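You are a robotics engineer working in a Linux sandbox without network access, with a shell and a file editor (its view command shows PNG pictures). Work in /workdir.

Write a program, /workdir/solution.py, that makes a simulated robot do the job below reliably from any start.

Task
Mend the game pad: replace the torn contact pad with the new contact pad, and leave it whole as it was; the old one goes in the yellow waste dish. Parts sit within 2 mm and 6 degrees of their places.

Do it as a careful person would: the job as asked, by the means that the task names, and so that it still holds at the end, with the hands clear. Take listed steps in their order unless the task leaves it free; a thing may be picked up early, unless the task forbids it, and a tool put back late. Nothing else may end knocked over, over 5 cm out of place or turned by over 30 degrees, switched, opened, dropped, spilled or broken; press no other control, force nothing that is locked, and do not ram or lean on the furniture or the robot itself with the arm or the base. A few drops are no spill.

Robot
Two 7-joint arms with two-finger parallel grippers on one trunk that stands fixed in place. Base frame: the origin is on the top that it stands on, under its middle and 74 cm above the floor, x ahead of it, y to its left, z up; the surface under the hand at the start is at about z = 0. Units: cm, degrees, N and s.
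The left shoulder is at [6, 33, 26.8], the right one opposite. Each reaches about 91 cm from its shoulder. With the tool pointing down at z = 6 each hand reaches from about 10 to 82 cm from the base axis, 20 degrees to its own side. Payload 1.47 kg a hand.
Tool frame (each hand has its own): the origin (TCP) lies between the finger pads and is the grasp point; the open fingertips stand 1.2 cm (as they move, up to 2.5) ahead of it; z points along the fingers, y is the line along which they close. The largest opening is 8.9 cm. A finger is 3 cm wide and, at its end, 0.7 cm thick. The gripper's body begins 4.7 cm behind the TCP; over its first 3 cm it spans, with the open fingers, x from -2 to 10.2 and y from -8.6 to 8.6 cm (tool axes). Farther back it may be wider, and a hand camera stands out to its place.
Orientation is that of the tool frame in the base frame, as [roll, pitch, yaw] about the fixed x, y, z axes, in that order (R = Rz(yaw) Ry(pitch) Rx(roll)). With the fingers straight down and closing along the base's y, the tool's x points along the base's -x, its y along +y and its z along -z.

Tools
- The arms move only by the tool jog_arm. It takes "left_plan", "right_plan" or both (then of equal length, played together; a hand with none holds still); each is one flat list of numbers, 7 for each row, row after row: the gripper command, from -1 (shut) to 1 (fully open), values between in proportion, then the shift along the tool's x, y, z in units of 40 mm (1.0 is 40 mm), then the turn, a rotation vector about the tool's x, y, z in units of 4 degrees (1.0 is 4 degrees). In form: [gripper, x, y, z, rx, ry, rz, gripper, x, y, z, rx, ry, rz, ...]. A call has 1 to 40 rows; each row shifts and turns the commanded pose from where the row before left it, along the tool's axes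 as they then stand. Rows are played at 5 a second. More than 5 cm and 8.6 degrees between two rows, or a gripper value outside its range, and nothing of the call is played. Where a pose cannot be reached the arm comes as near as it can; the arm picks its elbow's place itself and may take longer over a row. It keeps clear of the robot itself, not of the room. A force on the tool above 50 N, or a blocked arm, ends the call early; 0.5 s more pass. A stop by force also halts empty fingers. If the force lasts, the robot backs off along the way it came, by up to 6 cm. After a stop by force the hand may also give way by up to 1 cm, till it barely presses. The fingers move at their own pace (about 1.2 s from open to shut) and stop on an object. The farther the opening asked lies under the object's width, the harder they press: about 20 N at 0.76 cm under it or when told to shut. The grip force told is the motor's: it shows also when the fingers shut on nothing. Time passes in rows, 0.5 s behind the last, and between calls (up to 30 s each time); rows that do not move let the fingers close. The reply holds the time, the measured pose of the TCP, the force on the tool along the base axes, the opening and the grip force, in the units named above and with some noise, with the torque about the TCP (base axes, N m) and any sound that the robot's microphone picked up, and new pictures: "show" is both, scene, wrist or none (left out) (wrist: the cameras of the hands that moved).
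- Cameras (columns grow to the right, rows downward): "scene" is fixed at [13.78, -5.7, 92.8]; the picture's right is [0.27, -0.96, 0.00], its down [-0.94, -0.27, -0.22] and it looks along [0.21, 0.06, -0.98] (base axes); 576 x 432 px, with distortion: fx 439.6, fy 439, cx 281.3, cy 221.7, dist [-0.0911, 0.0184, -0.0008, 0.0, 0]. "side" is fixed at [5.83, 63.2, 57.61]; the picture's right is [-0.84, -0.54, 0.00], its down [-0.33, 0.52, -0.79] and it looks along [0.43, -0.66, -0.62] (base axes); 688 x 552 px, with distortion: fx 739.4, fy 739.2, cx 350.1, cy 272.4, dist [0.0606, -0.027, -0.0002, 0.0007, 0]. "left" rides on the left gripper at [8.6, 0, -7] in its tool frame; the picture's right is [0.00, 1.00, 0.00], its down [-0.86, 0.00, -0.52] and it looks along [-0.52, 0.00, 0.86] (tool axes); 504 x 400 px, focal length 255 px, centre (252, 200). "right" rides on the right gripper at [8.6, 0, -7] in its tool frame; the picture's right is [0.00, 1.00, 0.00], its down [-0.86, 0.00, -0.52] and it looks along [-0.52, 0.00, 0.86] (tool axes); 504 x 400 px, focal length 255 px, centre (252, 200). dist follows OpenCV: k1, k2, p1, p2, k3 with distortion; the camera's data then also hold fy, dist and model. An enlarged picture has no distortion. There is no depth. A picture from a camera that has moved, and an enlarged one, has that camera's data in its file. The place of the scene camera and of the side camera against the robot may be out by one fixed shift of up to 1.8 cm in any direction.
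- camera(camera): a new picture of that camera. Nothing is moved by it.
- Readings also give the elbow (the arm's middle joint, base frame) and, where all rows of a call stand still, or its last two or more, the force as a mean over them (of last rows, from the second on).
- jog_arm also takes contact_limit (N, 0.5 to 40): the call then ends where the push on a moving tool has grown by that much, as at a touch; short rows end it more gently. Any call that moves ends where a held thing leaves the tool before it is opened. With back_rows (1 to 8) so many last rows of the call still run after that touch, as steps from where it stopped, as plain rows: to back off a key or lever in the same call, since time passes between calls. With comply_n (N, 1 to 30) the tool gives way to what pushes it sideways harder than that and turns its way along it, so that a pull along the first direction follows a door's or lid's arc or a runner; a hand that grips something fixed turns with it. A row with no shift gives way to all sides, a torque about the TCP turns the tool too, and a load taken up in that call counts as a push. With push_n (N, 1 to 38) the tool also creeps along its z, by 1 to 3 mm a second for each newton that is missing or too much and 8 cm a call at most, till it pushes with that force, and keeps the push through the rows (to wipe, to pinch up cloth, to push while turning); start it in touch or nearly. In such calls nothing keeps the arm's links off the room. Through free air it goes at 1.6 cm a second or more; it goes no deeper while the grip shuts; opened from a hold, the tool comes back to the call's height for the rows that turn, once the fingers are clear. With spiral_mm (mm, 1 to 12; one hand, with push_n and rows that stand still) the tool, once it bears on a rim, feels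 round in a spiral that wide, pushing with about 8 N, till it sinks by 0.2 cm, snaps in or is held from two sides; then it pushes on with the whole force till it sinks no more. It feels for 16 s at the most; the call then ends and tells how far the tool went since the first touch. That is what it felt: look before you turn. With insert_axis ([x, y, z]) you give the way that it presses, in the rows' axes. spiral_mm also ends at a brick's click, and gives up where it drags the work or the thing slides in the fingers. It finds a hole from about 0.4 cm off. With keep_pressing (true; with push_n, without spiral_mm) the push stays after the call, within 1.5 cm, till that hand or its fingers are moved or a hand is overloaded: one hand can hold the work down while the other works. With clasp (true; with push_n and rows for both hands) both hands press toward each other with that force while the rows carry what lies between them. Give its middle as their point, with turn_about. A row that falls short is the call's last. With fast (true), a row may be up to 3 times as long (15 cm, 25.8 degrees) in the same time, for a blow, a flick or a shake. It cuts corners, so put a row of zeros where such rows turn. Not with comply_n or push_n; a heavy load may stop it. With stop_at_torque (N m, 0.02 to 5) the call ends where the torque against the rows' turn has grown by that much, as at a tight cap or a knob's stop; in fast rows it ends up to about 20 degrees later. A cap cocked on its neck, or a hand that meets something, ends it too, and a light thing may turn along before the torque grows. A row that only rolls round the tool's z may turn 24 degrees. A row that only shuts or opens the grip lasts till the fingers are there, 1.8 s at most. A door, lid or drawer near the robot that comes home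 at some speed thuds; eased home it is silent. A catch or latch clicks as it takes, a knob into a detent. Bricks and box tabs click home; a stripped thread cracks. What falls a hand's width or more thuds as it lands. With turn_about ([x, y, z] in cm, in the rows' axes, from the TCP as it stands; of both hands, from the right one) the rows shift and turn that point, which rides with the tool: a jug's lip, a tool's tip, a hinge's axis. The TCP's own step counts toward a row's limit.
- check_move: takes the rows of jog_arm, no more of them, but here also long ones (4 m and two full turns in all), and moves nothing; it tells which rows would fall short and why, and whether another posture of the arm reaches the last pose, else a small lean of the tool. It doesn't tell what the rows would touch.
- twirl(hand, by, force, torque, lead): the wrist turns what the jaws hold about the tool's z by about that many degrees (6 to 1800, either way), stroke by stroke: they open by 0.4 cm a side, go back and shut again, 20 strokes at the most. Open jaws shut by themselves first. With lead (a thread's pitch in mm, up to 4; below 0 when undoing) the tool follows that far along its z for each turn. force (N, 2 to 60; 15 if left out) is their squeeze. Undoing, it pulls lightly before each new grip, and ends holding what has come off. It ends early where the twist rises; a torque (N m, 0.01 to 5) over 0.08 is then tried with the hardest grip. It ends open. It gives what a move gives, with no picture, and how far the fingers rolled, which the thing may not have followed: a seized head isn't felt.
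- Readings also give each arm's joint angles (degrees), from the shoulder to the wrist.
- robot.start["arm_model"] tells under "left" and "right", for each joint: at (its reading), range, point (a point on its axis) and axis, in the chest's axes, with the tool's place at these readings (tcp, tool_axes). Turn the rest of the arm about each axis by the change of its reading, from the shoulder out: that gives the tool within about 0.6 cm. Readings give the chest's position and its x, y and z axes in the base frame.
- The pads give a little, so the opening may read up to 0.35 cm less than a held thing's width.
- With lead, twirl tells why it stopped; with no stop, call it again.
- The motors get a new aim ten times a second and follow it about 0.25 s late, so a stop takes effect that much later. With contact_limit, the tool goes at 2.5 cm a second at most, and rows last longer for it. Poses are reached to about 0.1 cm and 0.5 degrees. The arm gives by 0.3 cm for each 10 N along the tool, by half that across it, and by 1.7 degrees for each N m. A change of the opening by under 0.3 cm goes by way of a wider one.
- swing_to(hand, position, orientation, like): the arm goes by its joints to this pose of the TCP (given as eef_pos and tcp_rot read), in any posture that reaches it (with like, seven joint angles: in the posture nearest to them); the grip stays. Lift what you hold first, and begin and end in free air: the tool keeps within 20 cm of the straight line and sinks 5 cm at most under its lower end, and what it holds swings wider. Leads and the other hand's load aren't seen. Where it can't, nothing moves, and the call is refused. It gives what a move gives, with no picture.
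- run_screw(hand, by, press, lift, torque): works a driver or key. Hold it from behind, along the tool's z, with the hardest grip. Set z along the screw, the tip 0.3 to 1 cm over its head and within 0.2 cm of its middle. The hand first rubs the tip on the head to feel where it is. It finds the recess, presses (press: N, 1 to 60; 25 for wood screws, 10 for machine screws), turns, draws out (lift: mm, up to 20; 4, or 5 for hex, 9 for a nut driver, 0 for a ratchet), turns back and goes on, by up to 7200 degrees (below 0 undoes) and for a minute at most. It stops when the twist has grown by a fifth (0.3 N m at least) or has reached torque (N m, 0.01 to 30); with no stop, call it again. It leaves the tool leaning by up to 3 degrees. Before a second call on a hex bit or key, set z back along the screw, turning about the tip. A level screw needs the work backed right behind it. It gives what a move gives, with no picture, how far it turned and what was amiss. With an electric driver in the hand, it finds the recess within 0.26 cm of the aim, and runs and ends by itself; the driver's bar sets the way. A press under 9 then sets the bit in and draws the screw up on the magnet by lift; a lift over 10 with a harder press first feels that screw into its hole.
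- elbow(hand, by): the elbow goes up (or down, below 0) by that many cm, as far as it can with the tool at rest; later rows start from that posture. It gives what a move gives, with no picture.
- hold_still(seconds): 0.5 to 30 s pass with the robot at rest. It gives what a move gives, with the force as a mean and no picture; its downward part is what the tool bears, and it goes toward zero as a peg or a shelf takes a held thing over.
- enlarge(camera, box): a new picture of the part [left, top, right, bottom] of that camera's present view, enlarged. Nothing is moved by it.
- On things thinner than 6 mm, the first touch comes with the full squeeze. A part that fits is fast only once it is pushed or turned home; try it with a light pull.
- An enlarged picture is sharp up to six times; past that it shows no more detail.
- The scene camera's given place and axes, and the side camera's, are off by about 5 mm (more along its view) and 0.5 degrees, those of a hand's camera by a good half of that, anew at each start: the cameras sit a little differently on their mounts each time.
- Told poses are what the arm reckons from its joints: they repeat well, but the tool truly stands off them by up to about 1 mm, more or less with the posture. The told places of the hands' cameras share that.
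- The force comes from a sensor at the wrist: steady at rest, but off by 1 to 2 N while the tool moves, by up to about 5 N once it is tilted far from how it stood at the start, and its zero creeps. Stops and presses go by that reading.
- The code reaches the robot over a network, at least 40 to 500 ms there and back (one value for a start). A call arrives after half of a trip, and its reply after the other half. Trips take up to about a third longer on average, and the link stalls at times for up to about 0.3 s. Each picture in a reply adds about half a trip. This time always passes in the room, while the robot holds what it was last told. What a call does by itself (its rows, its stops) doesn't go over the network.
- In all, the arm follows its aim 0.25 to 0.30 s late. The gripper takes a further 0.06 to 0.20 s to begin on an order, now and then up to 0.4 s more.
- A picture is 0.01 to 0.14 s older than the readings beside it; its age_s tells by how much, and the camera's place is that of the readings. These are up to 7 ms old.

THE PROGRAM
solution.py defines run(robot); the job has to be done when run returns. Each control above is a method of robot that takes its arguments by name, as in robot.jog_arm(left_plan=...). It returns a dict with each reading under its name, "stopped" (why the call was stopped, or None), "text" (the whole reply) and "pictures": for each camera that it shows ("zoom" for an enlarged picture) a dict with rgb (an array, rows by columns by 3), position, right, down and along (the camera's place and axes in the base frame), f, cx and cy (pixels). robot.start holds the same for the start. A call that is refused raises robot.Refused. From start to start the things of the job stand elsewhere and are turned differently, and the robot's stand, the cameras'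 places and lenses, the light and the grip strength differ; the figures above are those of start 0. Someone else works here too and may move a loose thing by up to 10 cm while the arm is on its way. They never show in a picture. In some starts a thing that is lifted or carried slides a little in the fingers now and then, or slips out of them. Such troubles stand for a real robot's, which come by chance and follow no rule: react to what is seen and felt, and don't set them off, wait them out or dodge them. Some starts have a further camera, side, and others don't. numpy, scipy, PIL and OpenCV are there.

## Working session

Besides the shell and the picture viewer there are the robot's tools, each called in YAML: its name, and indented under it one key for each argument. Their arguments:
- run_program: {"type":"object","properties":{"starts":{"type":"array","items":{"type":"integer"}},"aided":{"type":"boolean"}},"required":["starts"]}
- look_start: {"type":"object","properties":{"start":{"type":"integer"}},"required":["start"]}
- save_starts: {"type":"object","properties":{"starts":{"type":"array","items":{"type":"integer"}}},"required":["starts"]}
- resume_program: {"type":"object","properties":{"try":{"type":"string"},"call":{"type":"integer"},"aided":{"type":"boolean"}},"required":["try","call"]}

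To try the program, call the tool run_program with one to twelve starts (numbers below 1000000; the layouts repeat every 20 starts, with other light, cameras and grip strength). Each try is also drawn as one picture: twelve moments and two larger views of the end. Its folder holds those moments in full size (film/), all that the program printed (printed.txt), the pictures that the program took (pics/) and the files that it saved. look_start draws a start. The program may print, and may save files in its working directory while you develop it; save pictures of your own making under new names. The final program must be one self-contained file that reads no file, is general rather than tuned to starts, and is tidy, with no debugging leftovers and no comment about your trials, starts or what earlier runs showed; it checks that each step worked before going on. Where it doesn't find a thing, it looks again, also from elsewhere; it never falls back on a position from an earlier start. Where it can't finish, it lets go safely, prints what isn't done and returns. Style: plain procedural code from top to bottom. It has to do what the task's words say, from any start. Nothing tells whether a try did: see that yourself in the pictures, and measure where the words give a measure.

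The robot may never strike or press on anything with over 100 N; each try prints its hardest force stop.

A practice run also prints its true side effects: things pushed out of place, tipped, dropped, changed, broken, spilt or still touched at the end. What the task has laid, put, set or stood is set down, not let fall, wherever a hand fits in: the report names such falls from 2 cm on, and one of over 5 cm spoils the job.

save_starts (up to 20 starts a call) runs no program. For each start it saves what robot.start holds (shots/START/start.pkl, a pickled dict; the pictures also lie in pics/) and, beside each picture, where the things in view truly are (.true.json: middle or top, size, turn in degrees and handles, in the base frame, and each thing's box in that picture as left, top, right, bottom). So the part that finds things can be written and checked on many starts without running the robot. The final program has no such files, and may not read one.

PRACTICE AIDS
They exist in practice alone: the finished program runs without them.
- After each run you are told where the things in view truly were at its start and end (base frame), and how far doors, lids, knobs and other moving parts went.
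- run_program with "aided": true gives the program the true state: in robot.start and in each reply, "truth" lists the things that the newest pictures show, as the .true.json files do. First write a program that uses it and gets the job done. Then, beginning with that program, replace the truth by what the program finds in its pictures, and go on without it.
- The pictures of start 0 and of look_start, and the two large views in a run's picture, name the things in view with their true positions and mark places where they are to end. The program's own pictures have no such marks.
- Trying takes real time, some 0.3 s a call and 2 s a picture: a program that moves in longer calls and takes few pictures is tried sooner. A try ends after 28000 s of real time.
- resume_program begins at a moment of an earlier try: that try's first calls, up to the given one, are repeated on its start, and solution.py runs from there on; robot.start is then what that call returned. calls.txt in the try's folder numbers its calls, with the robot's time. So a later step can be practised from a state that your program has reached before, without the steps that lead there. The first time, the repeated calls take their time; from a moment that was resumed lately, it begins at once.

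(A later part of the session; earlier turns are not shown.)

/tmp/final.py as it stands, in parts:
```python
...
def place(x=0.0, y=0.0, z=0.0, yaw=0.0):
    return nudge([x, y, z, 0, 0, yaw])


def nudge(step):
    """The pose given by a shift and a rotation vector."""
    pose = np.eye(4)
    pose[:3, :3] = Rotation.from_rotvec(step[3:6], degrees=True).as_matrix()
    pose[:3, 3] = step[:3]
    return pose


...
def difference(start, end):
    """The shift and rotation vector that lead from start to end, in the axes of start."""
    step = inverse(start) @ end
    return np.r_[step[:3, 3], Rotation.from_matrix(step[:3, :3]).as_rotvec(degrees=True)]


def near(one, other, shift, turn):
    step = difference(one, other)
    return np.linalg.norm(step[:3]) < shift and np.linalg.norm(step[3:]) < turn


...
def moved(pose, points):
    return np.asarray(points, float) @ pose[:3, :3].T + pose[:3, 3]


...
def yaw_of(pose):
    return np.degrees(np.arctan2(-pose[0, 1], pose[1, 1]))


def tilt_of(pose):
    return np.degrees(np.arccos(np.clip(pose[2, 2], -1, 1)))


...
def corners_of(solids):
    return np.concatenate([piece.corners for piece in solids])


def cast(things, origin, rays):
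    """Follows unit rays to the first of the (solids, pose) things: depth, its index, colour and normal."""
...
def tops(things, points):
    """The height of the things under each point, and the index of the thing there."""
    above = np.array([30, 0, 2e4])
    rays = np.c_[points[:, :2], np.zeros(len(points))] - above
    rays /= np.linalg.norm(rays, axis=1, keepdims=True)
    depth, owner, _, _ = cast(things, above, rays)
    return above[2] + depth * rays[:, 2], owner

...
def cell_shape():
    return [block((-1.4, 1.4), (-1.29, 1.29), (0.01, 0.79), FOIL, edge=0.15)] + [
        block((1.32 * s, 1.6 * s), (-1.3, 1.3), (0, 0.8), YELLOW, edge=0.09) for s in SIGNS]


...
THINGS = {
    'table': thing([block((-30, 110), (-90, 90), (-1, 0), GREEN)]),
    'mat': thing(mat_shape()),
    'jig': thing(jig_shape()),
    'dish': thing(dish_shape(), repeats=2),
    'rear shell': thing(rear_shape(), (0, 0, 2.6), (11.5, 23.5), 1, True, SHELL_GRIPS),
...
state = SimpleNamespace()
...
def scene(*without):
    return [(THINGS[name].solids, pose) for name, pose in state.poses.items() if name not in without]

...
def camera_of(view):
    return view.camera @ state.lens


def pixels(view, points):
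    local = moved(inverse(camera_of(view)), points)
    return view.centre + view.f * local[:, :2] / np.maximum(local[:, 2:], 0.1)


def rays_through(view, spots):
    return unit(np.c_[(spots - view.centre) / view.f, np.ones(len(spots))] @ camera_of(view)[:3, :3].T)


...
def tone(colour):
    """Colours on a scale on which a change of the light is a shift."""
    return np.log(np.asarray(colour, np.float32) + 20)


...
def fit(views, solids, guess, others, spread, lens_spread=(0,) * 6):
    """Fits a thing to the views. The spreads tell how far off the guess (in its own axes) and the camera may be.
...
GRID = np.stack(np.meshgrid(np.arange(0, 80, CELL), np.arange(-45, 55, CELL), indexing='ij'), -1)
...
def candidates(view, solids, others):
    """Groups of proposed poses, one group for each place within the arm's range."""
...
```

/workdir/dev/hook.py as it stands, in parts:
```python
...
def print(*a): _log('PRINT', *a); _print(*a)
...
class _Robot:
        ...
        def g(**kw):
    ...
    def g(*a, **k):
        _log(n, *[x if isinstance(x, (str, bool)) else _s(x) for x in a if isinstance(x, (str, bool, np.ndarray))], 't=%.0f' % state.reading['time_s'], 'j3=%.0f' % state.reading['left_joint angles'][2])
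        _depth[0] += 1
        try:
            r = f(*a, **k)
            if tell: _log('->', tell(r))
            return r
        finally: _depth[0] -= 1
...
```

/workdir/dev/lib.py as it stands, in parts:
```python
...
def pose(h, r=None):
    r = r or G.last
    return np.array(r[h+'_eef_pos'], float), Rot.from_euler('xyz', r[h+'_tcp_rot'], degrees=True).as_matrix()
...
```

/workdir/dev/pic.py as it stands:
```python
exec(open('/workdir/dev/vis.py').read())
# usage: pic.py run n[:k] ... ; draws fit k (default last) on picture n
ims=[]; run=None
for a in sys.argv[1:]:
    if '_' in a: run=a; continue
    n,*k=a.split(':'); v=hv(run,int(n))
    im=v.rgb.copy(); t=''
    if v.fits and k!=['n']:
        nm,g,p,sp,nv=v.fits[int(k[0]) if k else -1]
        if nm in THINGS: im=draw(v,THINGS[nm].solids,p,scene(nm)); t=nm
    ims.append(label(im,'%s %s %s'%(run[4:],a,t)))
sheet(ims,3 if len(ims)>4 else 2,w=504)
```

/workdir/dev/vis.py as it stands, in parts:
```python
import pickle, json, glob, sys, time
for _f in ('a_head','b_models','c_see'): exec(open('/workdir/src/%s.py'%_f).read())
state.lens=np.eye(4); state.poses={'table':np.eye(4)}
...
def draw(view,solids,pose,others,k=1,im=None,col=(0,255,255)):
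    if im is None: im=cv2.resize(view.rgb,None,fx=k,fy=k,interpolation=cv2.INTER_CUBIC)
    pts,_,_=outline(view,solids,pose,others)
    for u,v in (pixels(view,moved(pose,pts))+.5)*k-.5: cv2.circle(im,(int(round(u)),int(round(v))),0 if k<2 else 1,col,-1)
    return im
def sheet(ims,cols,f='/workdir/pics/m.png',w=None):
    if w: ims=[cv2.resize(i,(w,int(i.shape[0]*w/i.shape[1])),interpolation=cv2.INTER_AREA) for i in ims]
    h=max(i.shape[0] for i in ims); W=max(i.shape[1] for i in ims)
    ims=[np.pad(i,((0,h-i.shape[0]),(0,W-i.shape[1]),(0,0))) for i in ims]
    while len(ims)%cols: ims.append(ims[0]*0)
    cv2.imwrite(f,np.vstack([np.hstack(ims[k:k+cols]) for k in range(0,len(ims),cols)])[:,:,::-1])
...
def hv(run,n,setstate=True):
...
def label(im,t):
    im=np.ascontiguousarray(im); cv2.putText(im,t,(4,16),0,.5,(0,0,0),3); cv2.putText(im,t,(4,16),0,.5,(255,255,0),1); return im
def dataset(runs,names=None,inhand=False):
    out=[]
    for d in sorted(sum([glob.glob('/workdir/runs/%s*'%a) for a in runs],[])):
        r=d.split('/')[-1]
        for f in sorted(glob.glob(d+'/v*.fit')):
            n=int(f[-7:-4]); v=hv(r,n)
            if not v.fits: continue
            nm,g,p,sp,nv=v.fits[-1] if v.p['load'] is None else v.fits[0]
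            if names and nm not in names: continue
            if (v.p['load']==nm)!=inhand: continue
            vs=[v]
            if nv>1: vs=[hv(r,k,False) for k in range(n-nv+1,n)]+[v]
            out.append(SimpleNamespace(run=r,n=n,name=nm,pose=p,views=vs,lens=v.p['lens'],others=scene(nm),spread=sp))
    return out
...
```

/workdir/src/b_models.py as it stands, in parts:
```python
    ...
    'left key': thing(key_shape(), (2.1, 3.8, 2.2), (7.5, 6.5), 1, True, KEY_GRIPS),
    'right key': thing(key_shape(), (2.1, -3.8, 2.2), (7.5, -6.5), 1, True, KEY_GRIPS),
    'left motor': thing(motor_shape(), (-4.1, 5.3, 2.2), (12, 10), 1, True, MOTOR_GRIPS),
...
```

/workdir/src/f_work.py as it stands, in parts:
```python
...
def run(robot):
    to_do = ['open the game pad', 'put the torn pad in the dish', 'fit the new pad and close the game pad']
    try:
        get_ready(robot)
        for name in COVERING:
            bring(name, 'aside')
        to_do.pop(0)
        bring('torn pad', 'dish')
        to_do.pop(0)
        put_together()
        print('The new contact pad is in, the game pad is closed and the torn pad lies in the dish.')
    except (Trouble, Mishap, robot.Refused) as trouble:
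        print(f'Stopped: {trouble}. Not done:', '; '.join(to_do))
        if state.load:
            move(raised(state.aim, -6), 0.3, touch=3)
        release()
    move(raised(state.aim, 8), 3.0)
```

```bash
cd /workdir && python dev/sum.py 026 && grep -n -A60 "bring board aside" runs/026_start0/log.txt | cut -c1-170 | head -90
```

```text
026_start0 FAILED | cell: it slipped out of the fingers; trying again | SEARCH cell t=106 j3=-30 | low v040 left motor share 0.44  | slid left motor aside v040 | SEARCH left motor t=214 j3=-20 | board: it slipped out of the fingers; trying again | SEARCH board t=300 j3=-26 | Stopped: the board was not found. Not done: open the game pad; put the torn pad in the dish; fit the new pad and c | END t=356 cpu=21
026_start6 OK | low v020 cell share 0.04  | cell: .19 +.01 .36 .26 +.00S  | END t=500 cpu=19
026_start12 OK | low v049 board share 0.42  | slid board seat v069 | SEARCH board t=361 j3=-29 | frame: .84 1.07 .05S  | right motor: .03 +.02 .03 +.01 .01S  | cell: .47 .13 +.02S  | low v108 rear shell share 0.26  | SEARCH rear shell t=592 j3=-15 | rear shell: .83 .51 .04S  | END t=642 cpu=23
026_start20 OK | low v020 cell share 0.37  | cell: .51 -.03S  | END t=458 cpu=19
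026_start22 OK | low v020 cell share 0.16  | torn pad: it slipped out of the fingers; trying again | SEARCH torn pad t=278 j3=-78 | low v096 left key share 0.00  | SEARCH left key t=441 j3=-66 | rear shell: .47 .45 .01S  | END t=539 cpu=25
026_start26 OK | low v019 cell share 0.33  | frame: .06S ~P FAIL | low v103 cell share 0.48  | END t=466 cpu=20
026_start28 OK | cell: it slipped out of the fingers; trying again | SEARCH cell t=96 j3=-41 | low v089 left motor share 0.40  | slid left motor seat v089 | SEARCH left motor t=425 j3=-46 | low v094 left motor share 0.07  | left motor: it is not between the fingers; trying again | SEARCH left motor t=452 j3=-23 | low v115 cell share 0.42  | cell: .50 .48 .30 -.05S  | END t=599 cpu=22
026_start31 OK | low v025 cell share 0.06  | low v104 cell share 0.36  | low v104 cell share 0.36  | rear shell: .76 .47 .01S  | END t=450 cpu=23
175:bring board aside t=283 j3=-9
176-  fit v054 board share 0.86 (36.90 6.02 2.90 y0.3 t0.0) [-0.06 0.01 0.00 | 0.0 0.0 0.3]  
177-  pick board False t=286 j3=-17
178-    move t=291 touch 4 ok off 0.04 0.06 -0.03 F [-0.2, -0.4, 0.1] o 4.23  
179-    fit v055 board share 0.82 (36.90 6.03 2.90 y0.3 t0.0) [-0.00 0.01 0.00 | 0.0 0.0 -0.1]  
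180-    fit v056 board share 0.93 (36.87 6.03 2.88 y0.6 t0.3) [-0.04 0.02 -0.00 | -0.0 0.0 0.0]  
181-    -> False o=3.60 g=20 F=[-0.2, -0.3, 0.3] tool (36.94 6.08 5.09 y90.6 t0.3)
182-  lay_aside t=293 j3=-16
183-    carry (38.38 29.53 1.20 y0.1 t0.0) t=293 j3=-16
184-      move t=297 touch None STOP off -0.43 -6.74 -0.02 F [-0.2, -0.4, -0.3] o 2.55  stopped in row 11 (left hand): the held thing left the tool; the commanded pose is
185-  PRINT board: it slipped out of the fingers; trying again
186-  search board t=300 j3=-26
187-    fit v059 board share 0.43 (36.13 20.21 1.10 y3.8 t6.8) [-0.45 -0.07 0.70 | -5.1 4.5 3.6]  LOW
188-    fit v059 board share 0.34 (36.08 20.14 0.98 y-178.7 t4.3) [0.49 0.14 0.58 | 0.3 -4.3 1.3]  LOW
189-    fit v059 board share 0.25 (36.66 23.09 0.31 y-159.8 t5.4) [-0.63 -0.26 -0.09 | 4.9 2.3 0.3]  LOW
190-    fit v062 board share 0.36 (36.74 21.06 0.47 y7.3 t2.8) [-0.07 0.37 0.07 | -2.8 -0.2 -2.7]  LOW
191-    fit v062 board share 0.28 (36.13 20.63 0.46 y-179.4 t11.8) [0.44 0.01 0.06 | -0.3 11.8 -9.5]  LOW
192-    fit v062 board share 0.28 (38.12 20.92 0.22 y-17.7 t3.6) [0.23 0.31 -0.18 | -3.5 0.8 2.3]  LOW
193-    fit v062 board share 0.25 (36.79 20.77 0.61 y167.4 t3.8) [0.67 0.18 0.21 | 3.5 1.4 7.5]  LOW
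194-    fit v062 board share 0.20 (35.93 22.06 0.31 y38.1 t3.9) [0.28 -0.09 -0.09 | 2.3 -3.1 -2.0]  LOW
195-    fit v062 board share 0.21 (35.37 21.23 0.55 y-135.0 t1.1) [0.52 -0.30 0.15 | 0.9 -0.5 5.0]  LOW
196-    fit v062 board share 0.20 (37.44 23.86 0.44 y-26.2 t3.6) [-0.93 0.29 0.04 | -0.3 -3.6 3.9]  LOW
197-    fit v062 board share 0.15 (38.34 22.96 0.36 y150.0 t2.0) [-0.15 -0.22 -0.04 | -0.1 -2.0 0.0]  LOW
198-    fit v065 board share 0.37 (36.74 20.25 0.40 y7.0 t8.4) [-0.27 -0.10 0.00 | 7.4 4.0 -2.7]  LOW
199-    fit v065 board share 0.27 (37.25 20.56 0.54 y-167.5 t3.6) [-0.28 -0.12 0.14 | -2.7 2.4 2.5]  LOW
200-PRINT Stopped: the board was not found. Not done: open the game pad; put the torn pad in the dish; fit the new pad and close the game pad
201-END t=356 cpu=21
```

```bash
cd /workdir && python dev/pic.py 026_start0 57:n 58:n 59:0 61:n && python - <<'EOF'
exec(open('/workdir/dev/vis.py').read())
v=hv('026_start0',59)
for t in v.truth:
    if 'board' in str(t.get('name','')) : print(t)
EOF
```

```text
{'name': 'game pad board', 'centre': [36.7, 20.1, 2.1], 'size': [11.0, 3.6, 0.4], 'yaw': -85.0, 'tilt': 7, 'foot_top_z': [1.2, 3.0]}
```

View /workdir/pics/m.png

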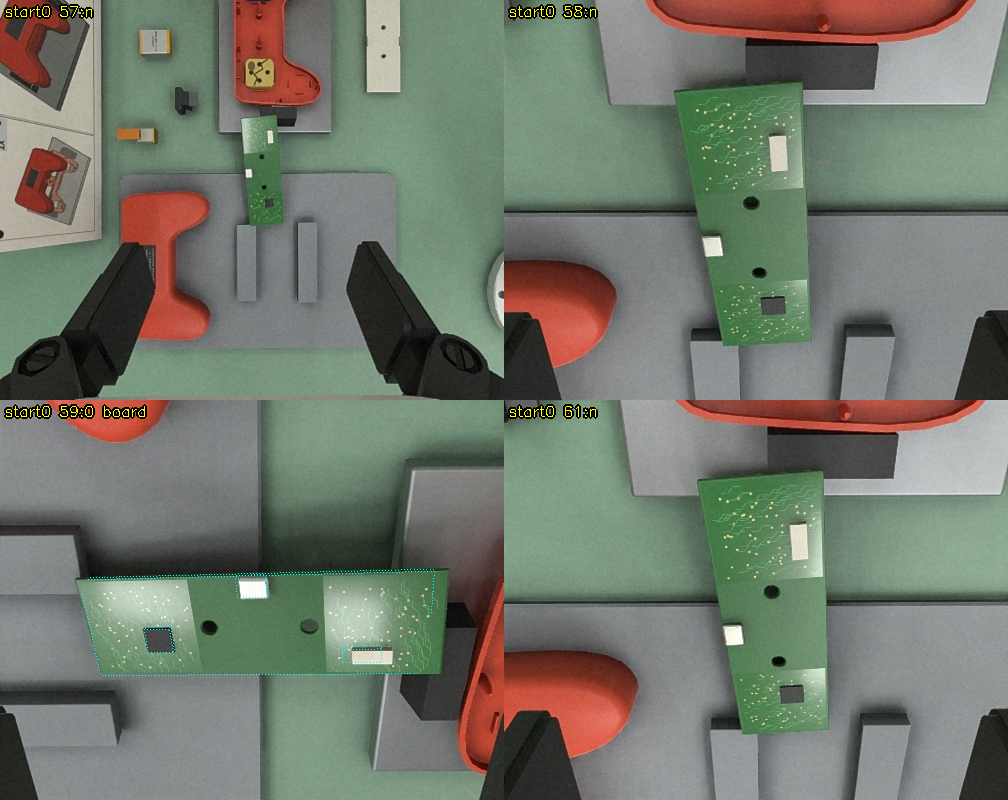

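```bash
cd /workdir && cat > dev/searches.py <<'EOF'
"""collects (overhead view, close views) of searches for known parts from logs"""
exec(open('/workdir/dev/vis.py').read())
for _f in ('d_move','e_find','f_work'): exec(open('/workdir/src/%s.py'%_f).read())
state.strange=np.zeros(GRID.shape[:2])
def searches(runs):
    out=[]
    for d in sorted(sum([glob.glob('/workdir/runs/%s*'%a) for a in runs],[])):
        r=d.split('/')[-1]
        try: L=open(d+'/log.txt').read().split('\n')
        except FileNotFoundError: continue
        cur=None
        for l in L:
            s=l.strip(); ind=len(l)-len(l.lstrip())
            if cur and ind<=cur[1]: cur=None
            if s.startswith('search') and ind>0 and 'dish' not in s: cur=(re.sub(r' t=.*','',s[7:]),ind); seen=set()
            elif cur and s.startswith('fit'):
                n=int(s[5:8])
                if n not in seen and not seen:
                    seen.add(n); out.append((r,cur[0],n))
    return out
def views_of(r,n):
    vs=[hv(r,n)]; k=n-1
    while True:
        v=hv(r,k,False); vs.append(v)
        if v.camera[2,2]<-0.99: break
        k-=1
    return vs[-1],vs[:-1][::-1]
def truth_of(v,name,near_xy):
    key={'left key':'shoulder key','right key':'shoulder key','left motor':'rumble','right motor':'rumble','torn pad':'torn','new pad':'new contact'}.get(name,name)
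    c=[t for t in v.truth if key in t['name'] and 'centre' in t]
    return min(c,key=lambda t:np.linalg.norm(np.array(t['centre'][:2])-near_xy)) if c else None
EOF
cat > /tmp/t.py <<'EOF'
exec(open('/workdir/dev/searches.py').read())
for r,name,n in searches(['021','022','023','024','025','026']):
    o,c=views_of(r,n)
    f=c[-1].fits[0]
    t=truth_of(c[-1],name,f[2][:2,3])
    print(r,name,n,len(c),t and (t['centre'],t['yaw'],t.get('tilt')))
EOF
python /tmp/t.py
```

```text
021_start0 left motor 34 2 ([50.4, 16.2, 0.8], -90.0, 0)
021_start0 frame 87 2 ([16.9, 8.3, 0.3], -90.0, 0)
021_start12 left key 99 2 ([41.3, 12.0, 0.9], -91.0, 0)
021_start6 right motor 97 2 ([18.7, -6.2, 0.8], -88.0, 0)
023_start20 new pad 56 2 None
023_start22 cell 21 2 None
023_start22 board 65 2 None
023_start22 board 69 2 None
023_start22 board 73 2 None
023_start22 board 77 2 None
023_start22 board 81 2 None
023_start22 board 84 2 None
023_start22 board 88 2 None
023_start22 board 92 2 None
023_start22 board 96 2 None
023_start24 cell 86 2 None
023_start24 cell 92 2 None
023_start24 cell 98 2 None
023_start24 cell 104 2 None
023_start24 cell 110 2 None
023_start24 cell 116 2 None
023_start24 cell 122 2 None
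023_start24 cell 128 2 None
023_start24 cell 134 2 None
023_start26 rear shell 17 2 None
023_start26 left motor 35 2 None
023_start26 board 64 2 None
023_start26 left key 87 2 None
023_start28 right motor 68 2 None
023_start28 right motor 74 2 None
023_start28 cell 96 2 None
023_start28 cell 102 2 None
023_start28 cell 108 2 None
023_start28 cell 114 2 None
023_start28 cell 120 2 None
023_start28 cell 126 2 None
023_start28 cell 132 2 None
023_start28 cell 138 2 None
023_start29 torn pad 53 2 None
023_start29 new pad 60 2 None
023_start30 rear shell 90 2 None
023_start30 rear shell 96 2 None
023_start30 rear shell 102 2 None
023_start30 rear shell 108 2 None
023_start30 rear shell 114 2 None
023_start30 rear shell 120 2 None
023_start30 rear shell 126 2 None
023_start30 rear shell 132 2 None
023_start30 rear shell 138 2 None
023_start31 torn pad 53 2 None
023_start31 right motor 69 2 None
025_start23 rear shell 17 2 ([35.7, 11.0, 4.1], -91.0, 7)
025_start23 cell 25 10 ([37.0, 11.0, 4.1], -87.0, 0)
025_start24 rear shell 17 2 ([25.7, 12.2, 4.8], -88.0, 3)
025_start24 cell 26 1 ([28.2, 11.0, 4.1], -91.0, 5)
025_start27 rear shell 17 2 ([41.2, 23.5, 1.5], -90.0, 0)
025_start27 cell 27 2 ([41.7, 1.0, 0.4], -93.0, 0)
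025_start27 left key 37 2 ([40.1, 1.0, 0.7], 171.0, 57)
025_start30 rear shell 17 2 ([36.1, 28.0, 1.5], -91.0, 0)
025_start30 frame 52 2 ([23.5, 0.1, 2.9], -86.0, 8)
025_start30 left motor 98 2 ([35.4, 15.8, 0.8], -97.0, 0)
025_start30 right key 112 2 ([33.2, -0.6, 0.9], -83.0, 0)
025_start30 rear shell 132 2 ([25.5, 7.1, 4.9], -90.0, 4)
026_start0 cell 22 2 ([45.3, 6.1, 0.4], -90.0, 0)
026_start0 left motor 43 2 ([49.8, 16.0, 0.8], -90.0, 0)
026_start0 board 59 2 ([36.7, 20.1, 2.1], -85.0, 7)
026_start12 board 73 2 ([28.5, 29.4, 1.4], -90.0, 0)
026_start12 rear shell 111 2 ([34.5, 30.4, 1.5], -89.0, 0)
026_start22 torn pad 65 2 ([23.3, -10.7, 0.7], -155.0, 0)
026_start22 left key 99 2 ([34.2, 17.8, 0.9], -90.0, 0)
026_start28 cell 22 2 ([40.5, 11.2, 0.4], -90.0, 0)
026_start28 left motor 93 2 ([44.9, 20.9, 0.8], -90.0, 0)
026_start28 left motor 97 2 ([44.2, 14.9, 0.8], -89.0, 0)
```

```bash
cd /workdir && cat > /tmp/t.py <<'EOF'
exec(open('/workdir/dev/searches.py').read())
from scipy.optimize import linprog
def settled(name, pose):
    corners = corners_of(THINGS[name].solids)
    low, high = corners.min(0) * 0.95, corners.max(0) * 0.95
    under = np.mgrid[low[0]:high[0]:15j, low[1]:high[1]:15j, 1:2].reshape(3, -1).T
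    flat = place(pose[0,3], pose[1,3], 0, yaw_of(pose))
    heights = tops(scene(name), moved(flat, under))[0]
    a, b, c = linprog([0, 0, 1], -under, -heights, bounds=(None, None)).x
    return flat @ nudge([0, 0, c, np.degrees(np.arctan(b)), -np.degrees(np.arctan(a)), 0])
def S(p): return '(%.2f %.2f %.2f y%.0f t%.1f)'%(*p[:3,3],yaw_of(p),tilt_of(p))
seen=set()
for r,name,n in searches(['021','023_start22','023_start26','023_start28','023_start31','025','026']):
    if (r,name) in seen: continue
    seen.add((r,name))
    o,c=views_of(r,n); c=c[-2:]
    f=c[-1].fits[0]; t=truth_of(c[-1],name,f[2][:2,3])
    solids=THINGS[name].solids; others=scene(name)
    t0=time.time()
    groups=candidates(o,solids,others)
    if not groups: print(r,name,'no candidates'); continue
    k=int(np.argmin([np.linalg.norm(g[0][:2,3]-f[1][:2,3]) for g in groups])); g=groups[k][:8]
    sp=(0.6,0.6,0.3,7,7,7)
    A=max([fit(c+[o],solids,x,others,sp) for x in g],key=lambda r:r[1])
    g2=[settled(name,x) for x in g]; g2=[y for x,y in zip(g,g2) if not near(x,y,.3,4)]
    B=max([fit(c+[o],solids,x,others,sp) for x in g2]+[(np.eye(4),0)],key=lambda r:r[1])
    best=max(A,B,key=lambda r:r[1])
    C=fit(c+[o],solids,best[0],others,(0.6,0.6,0.6,7,7,7))
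    D=fit(c+[o],solids,A[0],others,(0.6,0.6,0.6,7,7,7))
    print(r,name,'grp',k,len(g),len(g2),'A %.2f'%A[1],'B %.2f'%B[1],'C %.2f'%C[1],S(C[0]),'D %.2f'%D[1],t and (t['centre'],t['yaw']+90,t.get('tilt')),'%.0fs'%(time.time()-t0),flush=True)
EOF
python /tmp/t.py
```

```text
021_start0 left motor grp 0 2 0 A 0.76 B 0.00 C 0.73 (49.46 16.06 0.00 y2 t5.5) D 0.73 ([50.4, 16.2, 0.8], 0.0, 0) 1s
021_start0 frame grp 0 4 0 A 0.78 B 0.00 C 0.78 (16.85 8.32 -0.21 y-180 t0.8) D 0.78 ([16.9, 8.3, 0.3], 0.0, 0) 2s
021_start12 left key grp 0 8 0 A 0.88 B 0.00 C 0.87 (41.31 11.83 -0.01 y-2 t1.7) D 0.87 ([41.3, 12.0, 0.9], -1.0, 0) 2s
021_start6 right motor grp 0 4 0 A 0.81 B 0.00 C 0.80 (17.89 -6.25 -0.13 y1 t3.3) D 0.80 ([18.7, -6.2, 0.8], 2.0, 0) 2s
023_start22 cell grp 0 8 0 A 0.84 B 0.00 C 0.84 (37.96 6.08 0.01 y-0 t1.6) D 0.84 None 2s
023_start22 board grp 0 2 2 A 0.76 B 0.76 C 0.76 (28.13 18.99 0.78 y9 t3.7) D 0.76 None 2s
023_start26 rear shell grp 0 5 0 A 0.88 B 0.00 C 0.88 (48.59 29.45 0.36 y-0 t0.2) D 0.88 None 2s
023_start26 left motor grp 0 2 0 A 0.82 B 0.00 C 0.85 (48.96 15.82 0.08 y-0 t3.2) D 0.85 None 1s
023_start26 board grp 0 4 0 A 0.69 B 0.00 C 0.69 (38.26 29.55 1.20 y-0 t0.5) D 0.69 None 2s
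023_start26 left key grp 0 8 0 A 0.87 B 0.00 C 0.87 (51.50 13.43 0.05 y-11 t1.1) D 0.87 None 2s
023_start28 right motor grp 0 2 0 A 0.79 B 0.00 C 0.79 (19.92 1.03 0.00 y1 t1.2) D 0.79 None 1s
023_start28 cell grp 0 8 0 A 0.83 B 0.00 C 0.83 (43.01 10.90 0.00 y-180 t1.2) D 0.83 None 2s
023_start31 torn pad grp 0 8 0 A 0.88 B 0.00 C 0.88 (22.69 -15.08 0.43 y-59 t0.5) D 0.88 None 2s
023_start31 right motor grp 0 1 0 A 0.82 B 0.00 C 0.83 (6.60 -4.68 0.02 y0 t0.9) D 0.83 None 1s
025_start23 rear shell grp 0 4 2 A 0.89 B 0.29 C 0.89 (37.42 11.07 2.81 y-1 t6.2) D 0.89 ([35.7, 11.0, 4.1], -1.0, 7) 2s
025_start23 cell grp 1 8 8 A 0.12 B 0.17 C 0.21 (48.58 27.49 2.48 y5 t9.4) D 0.15 ([37.0, 11.0, 4.1], 3.0, 0) 1s
025_start24 rear shell grp 0 7 4 A 0.74 B 0.74 C 0.74 (27.62 12.24 3.83 y2 t3.5) D 0.74 ([25.7, 12.2, 4.8], 2.0, 3) 3s
025_start24 cell grp 2 4 4 A 0.57 B 0.38 C 0.58 (28.34 2.95 1.00 y91 t1.1) D 0.58 ([28.2, 11.0, 4.1], -1.0, 5) 1s
025_start27 rear shell grp 0 4 1 A 0.86 B 0.18 C 0.86 (43.09 23.51 0.30 y0 t0.2) D 0.86 ([41.2, 23.5, 1.5], 0.0, 0) 2s
025_start27 cell grp 0 8 0 A 0.81 B 0.00 C 0.81 (41.76 1.03 0.01 y-3 t2.3) D 0.81 ([41.7, 1.0, 0.4], -3.0, 0) 2s
025_start27 left key grp 0 8 4 A 0.37 B 0.30 C 0.38 (40.06 0.23 -0.06 y-9 t2.1) D 0.38 ([40.1, 1.0, 0.7], 261.0, 57) 2s
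025_start30 rear shell grp 0 4 1 A 0.84 B 0.18 C 0.84 (37.85 27.99 0.32 y-1 t0.3) D 0.84 ([36.1, 28.0, 1.5], -1.0, 0) 2s
025_start30 frame grp 0 8 0 A 0.33 B 0.00 C 0.32 (45.74 2.82 -0.19 y-0 t2.7) D 0.32 ([23.5, 0.1, 2.9], 4.0, 8) 2s
025_start30 left motor grp 0 3 0 A 0.82 B 0.00 C 0.82 (34.55 15.90 0.03 y-6 t2.0) D 0.82 ([35.4, 15.8, 0.8], -7.0, 0) 1s
025_start30 right key grp 0 8 0 A 0.84 B 0.00 C 0.82 (33.15 -0.56 0.00 y6 t1.2) D 0.82 ([33.2, -0.6, 0.9], 7.0, 0) 1s
026_start0 cell grp 0 8 0 A 0.84 B 0.00 C 0.84 (45.28 6.14 0.00 y-1 t4.1) D 0.84 ([45.3, 6.1, 0.4], 0.0, 0) 2s
026_start0 left motor grp 0 2 0 A 0.84 B 0.00 C 0.84 (48.99 15.92 0.02 y0 t3.4) D 0.84 ([49.8, 16.0, 0.8], 0.0, 0) 1s
026_start0 board grp 0 4 4 A 0.45 B 0.68 C 0.68 (36.62 20.10 1.87 y5 t6.9) D 0.68 ([36.7, 20.1, 2.1], 5.0, 7) 2s
026_start12 board grp 0 2 0 A 0.68 B 0.00 C 0.68 (28.52 29.32 1.15 y-0 t0.2) D 0.68 ([28.5, 29.4, 1.4], 0.0, 0) 1s
026_start12 rear shell grp 0 6 2 A 0.83 B 0.21 C 0.83 (36.42 30.39 0.31 y1 t0.4) D 0.83 ([34.5, 30.4, 1.5], 1.0, 0) 2s
026_start22 torn pad grp 0 8 0 A 0.70 B 0.00 C 0.70 (23.26 -10.71 0.46 y-155 t0.4) D 0.70 ([23.3, -10.7, 0.7], -65.0, 0) 2s
026_start22 left key grp 0 8 0 A 0.92 B 0.00 C 0.91 (34.09 17.82 0.01 y-0 t0.6) D 0.91 ([34.2, 17.8, 0.9], 0.0, 0) 2s
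026_start28 cell grp 0 8 0 A 0.79 B 0.00 C 0.77 (40.41 11.21 0.04 y-1 t1.2) D 0.77 ([40.5, 11.2, 0.4], 0.0, 0) 2s
026_start28 left motor grp 0 2 0 A 0.77 B 0.00 C 0.78 (44.03 20.93 0.05 y0 t2.0) D 0.78 ([44.9, 20.9, 0.8], 0.0, 0) 1s
```

```bash
cd /workdir && grep -h -B1 -A0 "^search\|^bring rear shell aside" runs/026*/log.txt | grep "fit" | awk '{print $3,$4,$5,$6}' | sort | tr '\n' ';' ; echo; sed -n 1,40p runs/026_start12/log.txt | cut -c1-150
```

```text
closed share 0.80 (27.02;closed share 0.83 (31.94;closed share 0.84 (36.94;closed share 0.84 (36.95;closed share 0.84 (36.97;closed share 0.85 (27.00;closed share 0.85 (36.99;closed share 0.86 (26.97;dish share 0.63 (30.46;dish share 0.63 (34.71;dish share 0.64 (23.00;dish share 0.64 (30.51;dish share 0.67 (26.75;dish share 0.68 (34.83;dish share 0.70 (25.95;dish share 0.74 (23.00;mat share 0.76 (27.21;mat share 0.77 (32.11;mat share 0.78 (27.25;mat share 0.79 (27.15;mat share 0.79 (37.11;mat share 0.84 (37.18;mat share 0.87 (37.14;mat share 0.87 (37.17;new pad share 0.65;new pad share 0.66;new pad share 0.75;new pad share 0.76;new pad share 0.78;new pad share 0.82;new pad share 0.87;new pad share 0.88;
fit v004 closed share 0.81 (27.02 5.91 -0.00 y0.0 t0.0) [-0.24 0.06 0.00 | 0.0 0.0 0.0] [0.15 -0.20 -0.06 | 0.1 0.1 0.0] 
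fit v004 closed share 0.80 (27.02 5.91 -0.00 y0.0 t0.0) [-0.00 -0.00 0.00 | 0.0 0.0 0.0] [0.15 -0.20 -0.05 | 0.1 0.1 0.0] 
search mat t=23 j3=6
  fit v006 mat share 0.78 (27.25 29.46 -0.00 y0.0 t0.0) [0.08 0.81 0.00 | 0.0 0.0 0.0]  
  fit v006 mat share 0.64 (27.26 29.46 -0.00 y180.0 t0.0) [-0.09 -0.81 0.00 | 0.0 0.0 -0.0]  
  fit v006 mat share 0.27 (27.26 27.29 -0.00 y179.9 t0.0) [0.33 -0.35 0.00 | 0.0 0.0 9.9]  LOW
  fit v006 mat share 0.35 (27.26 27.25 -0.00 y-0.1 t0.0) [-0.33 0.31 0.00 | 0.0 0.0 9.9]  LOW
  fit v006 mat share 0.10 (27.59 25.53 -0.00 y18.3 t0.0) [0.74 -0.22 0.00 | 0.0 0.0 -1.7]  LOW
  fit v006 mat share 0.07 (26.85 25.66 -0.00 y-162.6 t0.0) [-0.08 -0.16 0.00 | 0.0 0.0 -2.6]  LOW
  fit v006 mat share 0.08 (26.43 26.69 -0.00 y32.9 t0.0) [0.17 -0.33 0.00 | 0.0 0.0 2.9]  LOW
  fit v006 mat share 0.07 (26.35 26.77 -0.00 y-146.6 t0.0) [-0.14 0.22 0.00 | 0.0 0.0 3.4]  LOW
  fit v006 mat share 0.78 (27.25 29.46 -0.00 y0.0 t0.0) [-0.00 0.00 0.00 | 0.0 0.0 -0.0]  
search dish t=33 j3=17
  fit v008 dish share 0.40 (26.40 -13.46 -0.00 y161.8 t0.0) [-0.39 -0.54 0.00 | 0.0 0.0 1.8]  LOW
  fit v008 dish share 0.37 (26.31 -13.45 -0.00 y-19.4 t0.0) [0.31 0.52 0.00 | 0.0 0.0 0.6]  LOW
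  fit v008 dish share 0.70 (25.95 -12.27 -0.00 y70.9 t0.0) [0.41 0.40 0.00 | 0.0 0.0 0.9]  
  fit v008 dish share 0.71 (25.95 -12.27 -0.00 y-109.1 t0.0) [-0.41 -0.40 0.00 | 0.0 0.0 0.9]  
  fit v008 dish share 0.30 (26.13 -12.45 -0.00 y52.6 t0.0) [-0.27 -0.23 0.00 | 0.0 0.0 12.6]  LOW
  fit v008 dish share 0.26 (25.86 -12.21 -0.00 y-130.1 t0.0) [0.33 -0.12 0.00 | 0.0 0.0 9.9]  LOW
  fit v008 dish share 0.25 (26.01 -12.09 -0.00 y-3.0 t0.0) [-0.52 -0.34 0.00 | 0.0 0.0 -3.0]  LOW
  fit v008 dish share 0.25 (26.00 -12.16 -0.00 y177.6 t0.0) [0.54 0.41 0.00 | 0.0 0.0 -2.4]  LOW
  fit v008 dish share 0.70 (25.95 -12.26 -0.00 y-109.1 t0.0) [-0.00 -0.00 0.00 | 0.0 0.0 0.0]  
search new pad t=51 j3=-34
  fit v011 new pad share 0.85 (11.07 0.53 -0.00 y76.8 t0.0) [0.07 0.04 0.00 | 0.0 0.0 6.8]  
  fit v011 new pad share 0.86 (11.08 0.53 -0.00 y166.8 t0.0) [0.04 -0.07 0.00 | 0.0 0.0 6.8]  
  fit v011 new pad share 0.87 (11.08 0.53 -0.00 y-103.2 t0.0) [-0.07 -0.04 0.00 | 0.0 0.0 6.8]  
  fit v011 new pad share 0.86 (11.07 0.53 -0.00 y-13.3 t0.0) [-0.04 0.07 0.00 | 0.0 0.0 6.7]  
  fit v011 new pad share 0.85 (11.08 0.53 -0.00 y-12.8 t0.0) [0.02 0.07 0.00 | 0.0 0.0 -32.8]  
  fit v011 new pad share 0.31 (11.08 0.31 -0.00 y92.3 t0.0) [-0.13 0.05 0.00 | 0.0 0.0 -17.7]  LOW
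  fit v011 new pad share 0.29 (11.08 0.30 -0.00 y-176.3 t0.0) [0.06 0.14 0.00 | 0.0 0.0 -16.3]  LOW
  fit v011 new pad share 0.25 (11.36 0.51 -0.00 y-80.4 t0.0) [0.04 0.27 0.00 | 0.0 0.0 -10.4]  LOW
  fit v011 new pad share 0.87 (11.08 0.53 -0.00 y-103.1 t0.0) [-0.00 -0.00 0.00 | 0.0 0.0 0.0]  
bring rear shell aside t=60 j3=40
  fit v012 rear shell share 0.98 (27.00 5.90 2.60 y0.1 t0.0) [-0.02 -0.01 0.00 | 0.0 0.0 0.1]  
  pick rear shell False t=66 j3=11
    move t=71 touch 4 ok off -0.01 0.01 0.02 F [0.2, -0.2, 0.1] o 6.49  
    fit v013 rear shell share 0.95 (26.99 5.89 2.60 y0.2 t0.0) [-0.01 -0.02 0.00 | 0.0 0.0 0.1]  
    fit v014 rear shell share 0.87 (27.00 5.88 2.63 y0.3 t0.2) [-0.07 -0.00 -0.00 | -0.0 -0.0 0.2]  
    -> False o=4.99 g=27 F=[0.3, -0.4, 0.3] tool (27.04 5.91 5.51 y90.1 t0.4)
  lay_aside t=74 j3=11
```

```bash
cd /workdir && grep -A9 "bring cell aside" runs/026_start6/log.txt runs/026_start31/log.txt | cut -c17-170; python dev/pic.py 026_start6 19 20 21:0 026_start31 25 104:0 104:1
```

```text
log.txt:bring cell aside t=81 j3=-47
log.txt-  fit v017 cell share 0.78 (36.86 5.88 3.60 y-0.6 t0.0) [-0.08 -0.16 0.00 | 0.0 0.0 -0.5]  
log.txt-  pick cell False t=84 j3=-29
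log.txt-    move t=89 touch 4 ok off -0.00 0.01 -0.03 F [-0.2, 0.0, -0.2] o 3.97  
log.txt-    fit v018 cell share 0.86 (36.87 5.89 3.60 y-0.5 t0.0) [0.01 0.01 0.00 | 0.0 0.0 0.1]  
log.txt-    move t=91 touch None ok off -0.02 0.05 0.02 F [0.6, -0.6, -0.3] o 3.21 HEARD: POP 
log.txt-    fit v019 cell share 0.83 (36.84 5.89 3.66 y-0.2 t0.0) [-0.02 -0.01 0.00 | -0.0 -0.0 0.4]  
log.txt-    -> False o=3.21 g=24 F=[0.6, -0.6, -0.3] tool (36.84 5.94 6.31 y89.4 t0.3)
log.txt-  lay_aside t=91 j3=-27
log.txt-    carry (48.00 6.00 -0.00 y-0.1 t0.0) t=91 j3=-27

/log.txt:bring cell aside t=90 j3=-57
/log.txt-  fit v022 cell share 0.75 (26.98 5.85 3.60 y-0.4 t0.0) [-0.03 -0.12 0.00 | 0.0 0.0 -0.7]  
/log.txt-  pick cell False t=93 j3=-29
/log.txt-    move t=97 touch 4 ok off 0.00 0.05 0.02 F [-0.4, 0.0, 0.1] o 3.96  
/log.txt-    fit v023 cell share 0.84 (26.96 5.85 3.60 y-0.6 t0.0) [-0.01 0.00 0.00 | 0.0 0.0 -0.2]  
/log.txt-    fit v024 cell share 0.81 (26.98 5.82 3.63 y-0.3 t0.1) [-0.04 -0.03 -0.00 | 0.0 -0.0 0.3]  
/log.txt-    -> False o=3.20 g=27 F=[-0.2, -0.2, 0.2] tool (26.98 5.90 6.33 y89.4 t0.1)
/log.txt-  lay_aside t=100 j3=-30
/log.txt-    carry (38.00 6.00 -0.00 y0.3 t0.0) t=100 j3=-30
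/log.txt-      move t=102 touch None ok off -0.02 0.03 -0.08 F [-0.5, -0.2, -0.1] o 3.2 HEARD: POP 
```

View /workdir/pics/m.png

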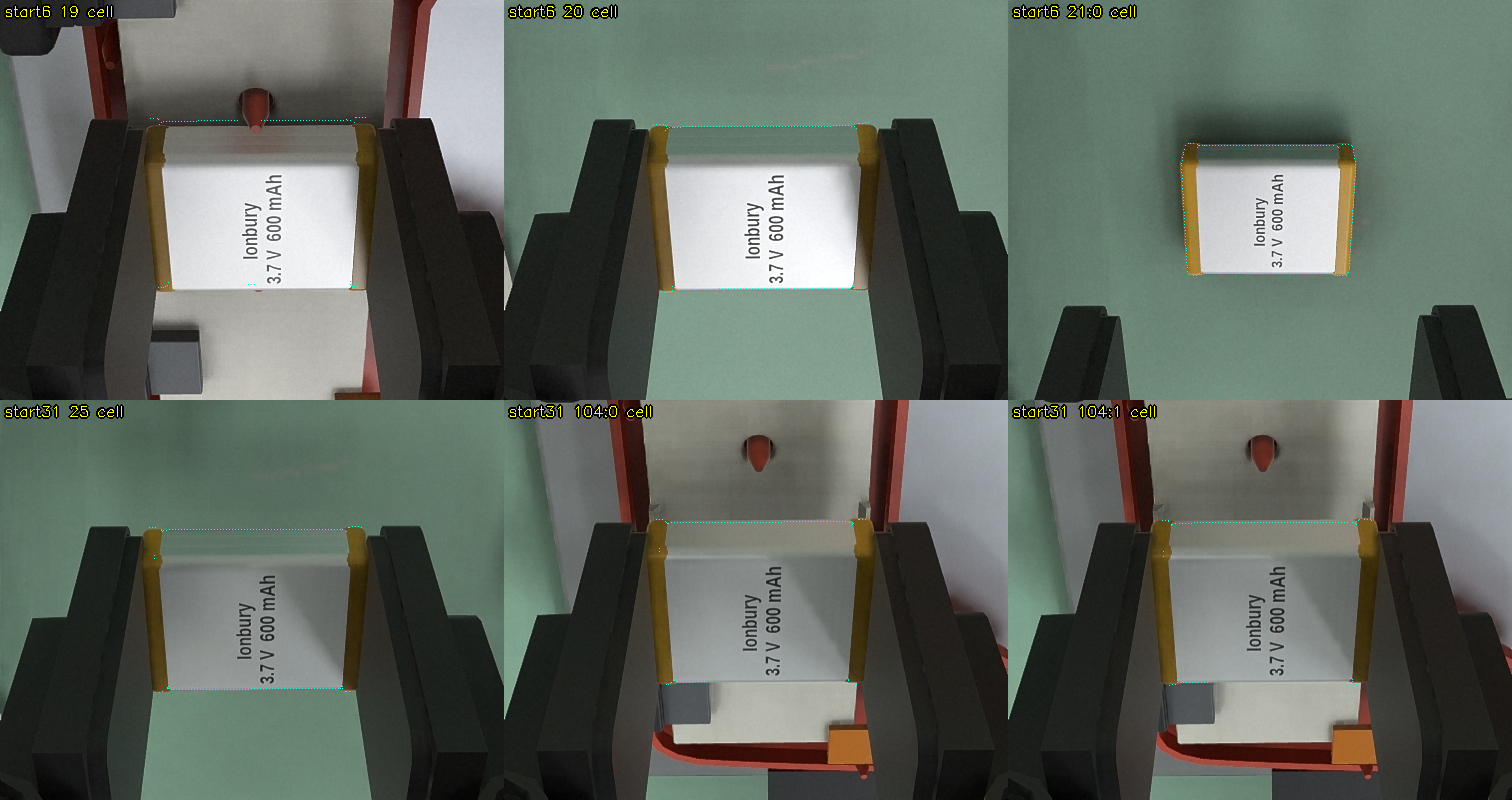

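```bash
cd /workdir && cat > /tmp/t.py <<'EOF'
exec(open('/workdir/dev/vis.py').read())
ims=[]
for r in ('026_start6','026_start31','026_start28','026_start12'):
    L=open('runs/%s/log.txt'%r).read()
    i=L.index('bring cell aside'); ns=re.findall(r'fit v(\d+) cell',L[i:])[:2]
    i=L.index('bring cell seat'); ns+=re.findall(r'fit v(\d+) cell',L[i:])[1:2]
    for n in ns:
        v=hv(r,int(n)); nm,g,p,sp,nv=v.fits[0]
        im=draw(v,THINGS[nm].solids,p,scene(nm),k=2)
        c=pixels(v,moved(p,[[0,0,.4]]))[0]*2; x,y=int(c[0]),int(c[1])
        im=np.pad(im,((300,300),(300,300),(0,0)))[y+300-230:y+300+230,x+300-280:x+300+280]
        ims.append(label(im,'%s %s'%(r,n)))
sheet(ims,3,w=450)
EOF
python /tmp/t.py
```

```text
(no output)
```

View /workdir/pics/m.png

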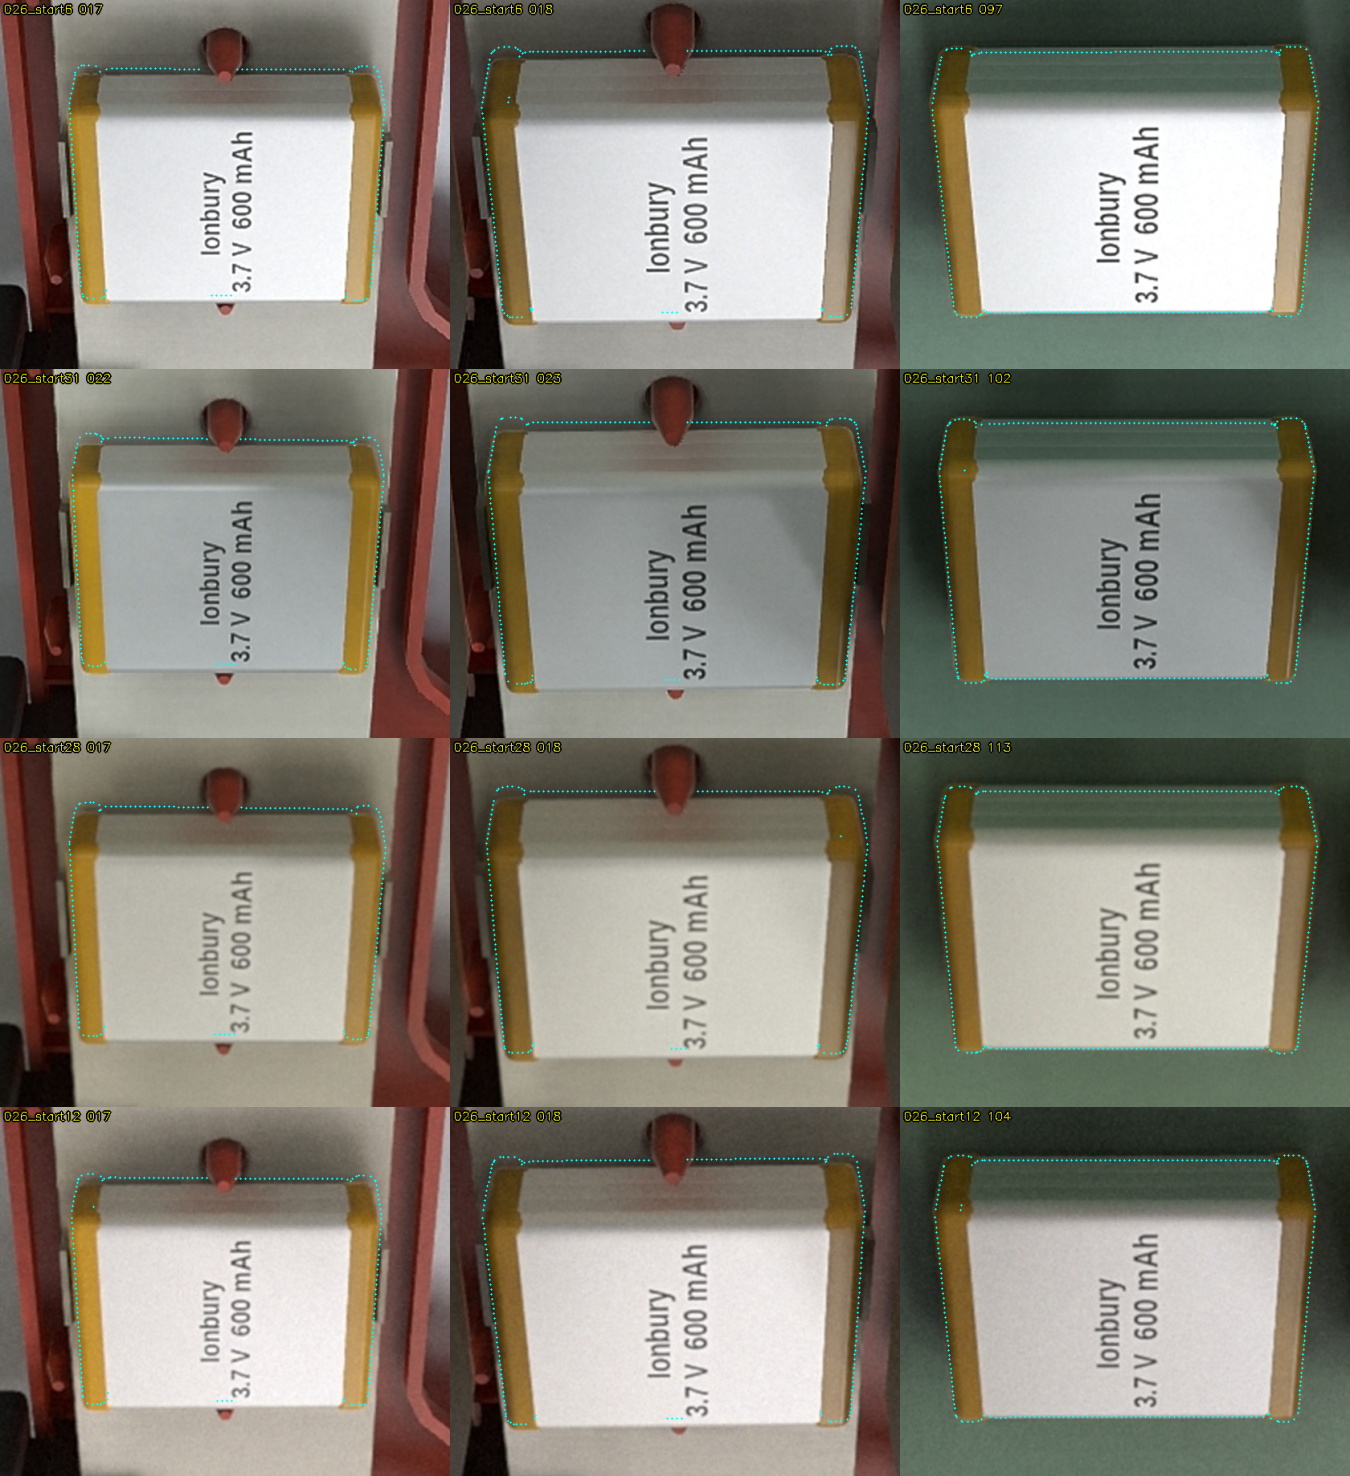

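```bash
cd /workdir && cat > /tmp/t.py <<'EOF'
exec(open('/workdir/dev/vis.py').read())
data=[]
for d in sorted(glob.glob('runs/02[1-6]*')):
    r=d[5:]
    try: L=open(d+'/log.txt').read()
    except: continue
    if 'bring cell aside' not in L or '025' in r: continue
    i=L.index('bring cell aside'); ns=re.findall(r'fit v(\d+) cell',L[i:])[:2]
    if 'bring cell seat' in L:
        i=L.index('bring cell seat'); ns+=re.findall(r'fit v(\d+) cell',L[i:])[:2]
    data.append((r,[int(n) for n in ns]))
def ev(tag):
    res=[[],[],[],[]]
    for r,ns in data:
        for k,n in enumerate(ns):
            v=hv(r,n); nm,g,p,sp,nv=v.fits[0]
            q,s=fit([v],THINGS['cell'].solids,g,scene('cell'),sp)
            ref=state.poses['jig']@THINGS['cell'].seat if k<2 else p
            res[k].append([*difference(ref,q)[[0,1,5]],s])
    print(tag)
    for k in range(4):
        a=np.array(res[k]); print('  ',k,len(a),'mean',a.mean(0).round(3),'sd',a.std(0).round(3),'min share %.2f'%a[:,3].min())
ev('old')
def render(view, spots, things):
    depth, owner, colour, normal = cast(things + [(view.fingers, view.tool)], camera_of(view)[:3, 3], rays_through(view, spots))
    light = np.where((colour == FOIL).all(1), 1, 0.52 + 0.48 * normal[:, 2])
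    return depth, owner, tone(colour * light[:, None]), normal
ev('flat')
FOIL=(250,250,250); THINGS['cell'].solids=cell_shape(); ev('flat250')
EOF
python /tmp/t.py
```

```text
old
   0 28 mean [-0.019 -0.143 -0.483  0.78 ] sd [0.023 0.044 0.439 0.036] min share 0.71
   1 28 mean [-0.02  -0.152 -0.314  0.848] sd [0.024 0.057 0.507 0.044] min share 0.73
   2 22 mean [-0.006  0.    -0.082  0.735] sd [0.004 0.001 0.119 0.023] min share 0.70
   3 22 mean [-0.001  0.    -0.012  0.795] sd [0.002 0.001 0.042 0.092] min share 0.70
flat
   0 28 mean [-0.015 -0.061 -0.207  0.895] sd [0.024 0.054 0.202 0.045] min share 0.78
   1 28 mean [-0.019 -0.07  -0.127  0.951] sd [0.024 0.069 0.201 0.042] min share 0.79
   2 22 mean [-0.006 -0.011  0.007  0.963] sd [0.004 0.01  0.162 0.023] min share 0.93
   3 22 mean [-0.001 -0.012 -0.02   0.973] sd [0.002 0.026 0.093 0.024] min share 0.90
flat250
   0 28 mean [-0.015 -0.062 -0.203  0.894] sd [0.024 0.054 0.204 0.047] min share 0.78
   1 28 mean [-0.019 -0.07  -0.12   0.95 ] sd [0.025 0.069 0.209 0.042] min share 0.79
   2 22 mean [-0.006 -0.011  0.004  0.963] sd [0.004 0.01  0.167 0.024] min share 0.92
   3 22 mean [-0.001 -0.012 -0.021  0.973] sd [0.002 0.026 0.094 0.025] min share 0.90
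```

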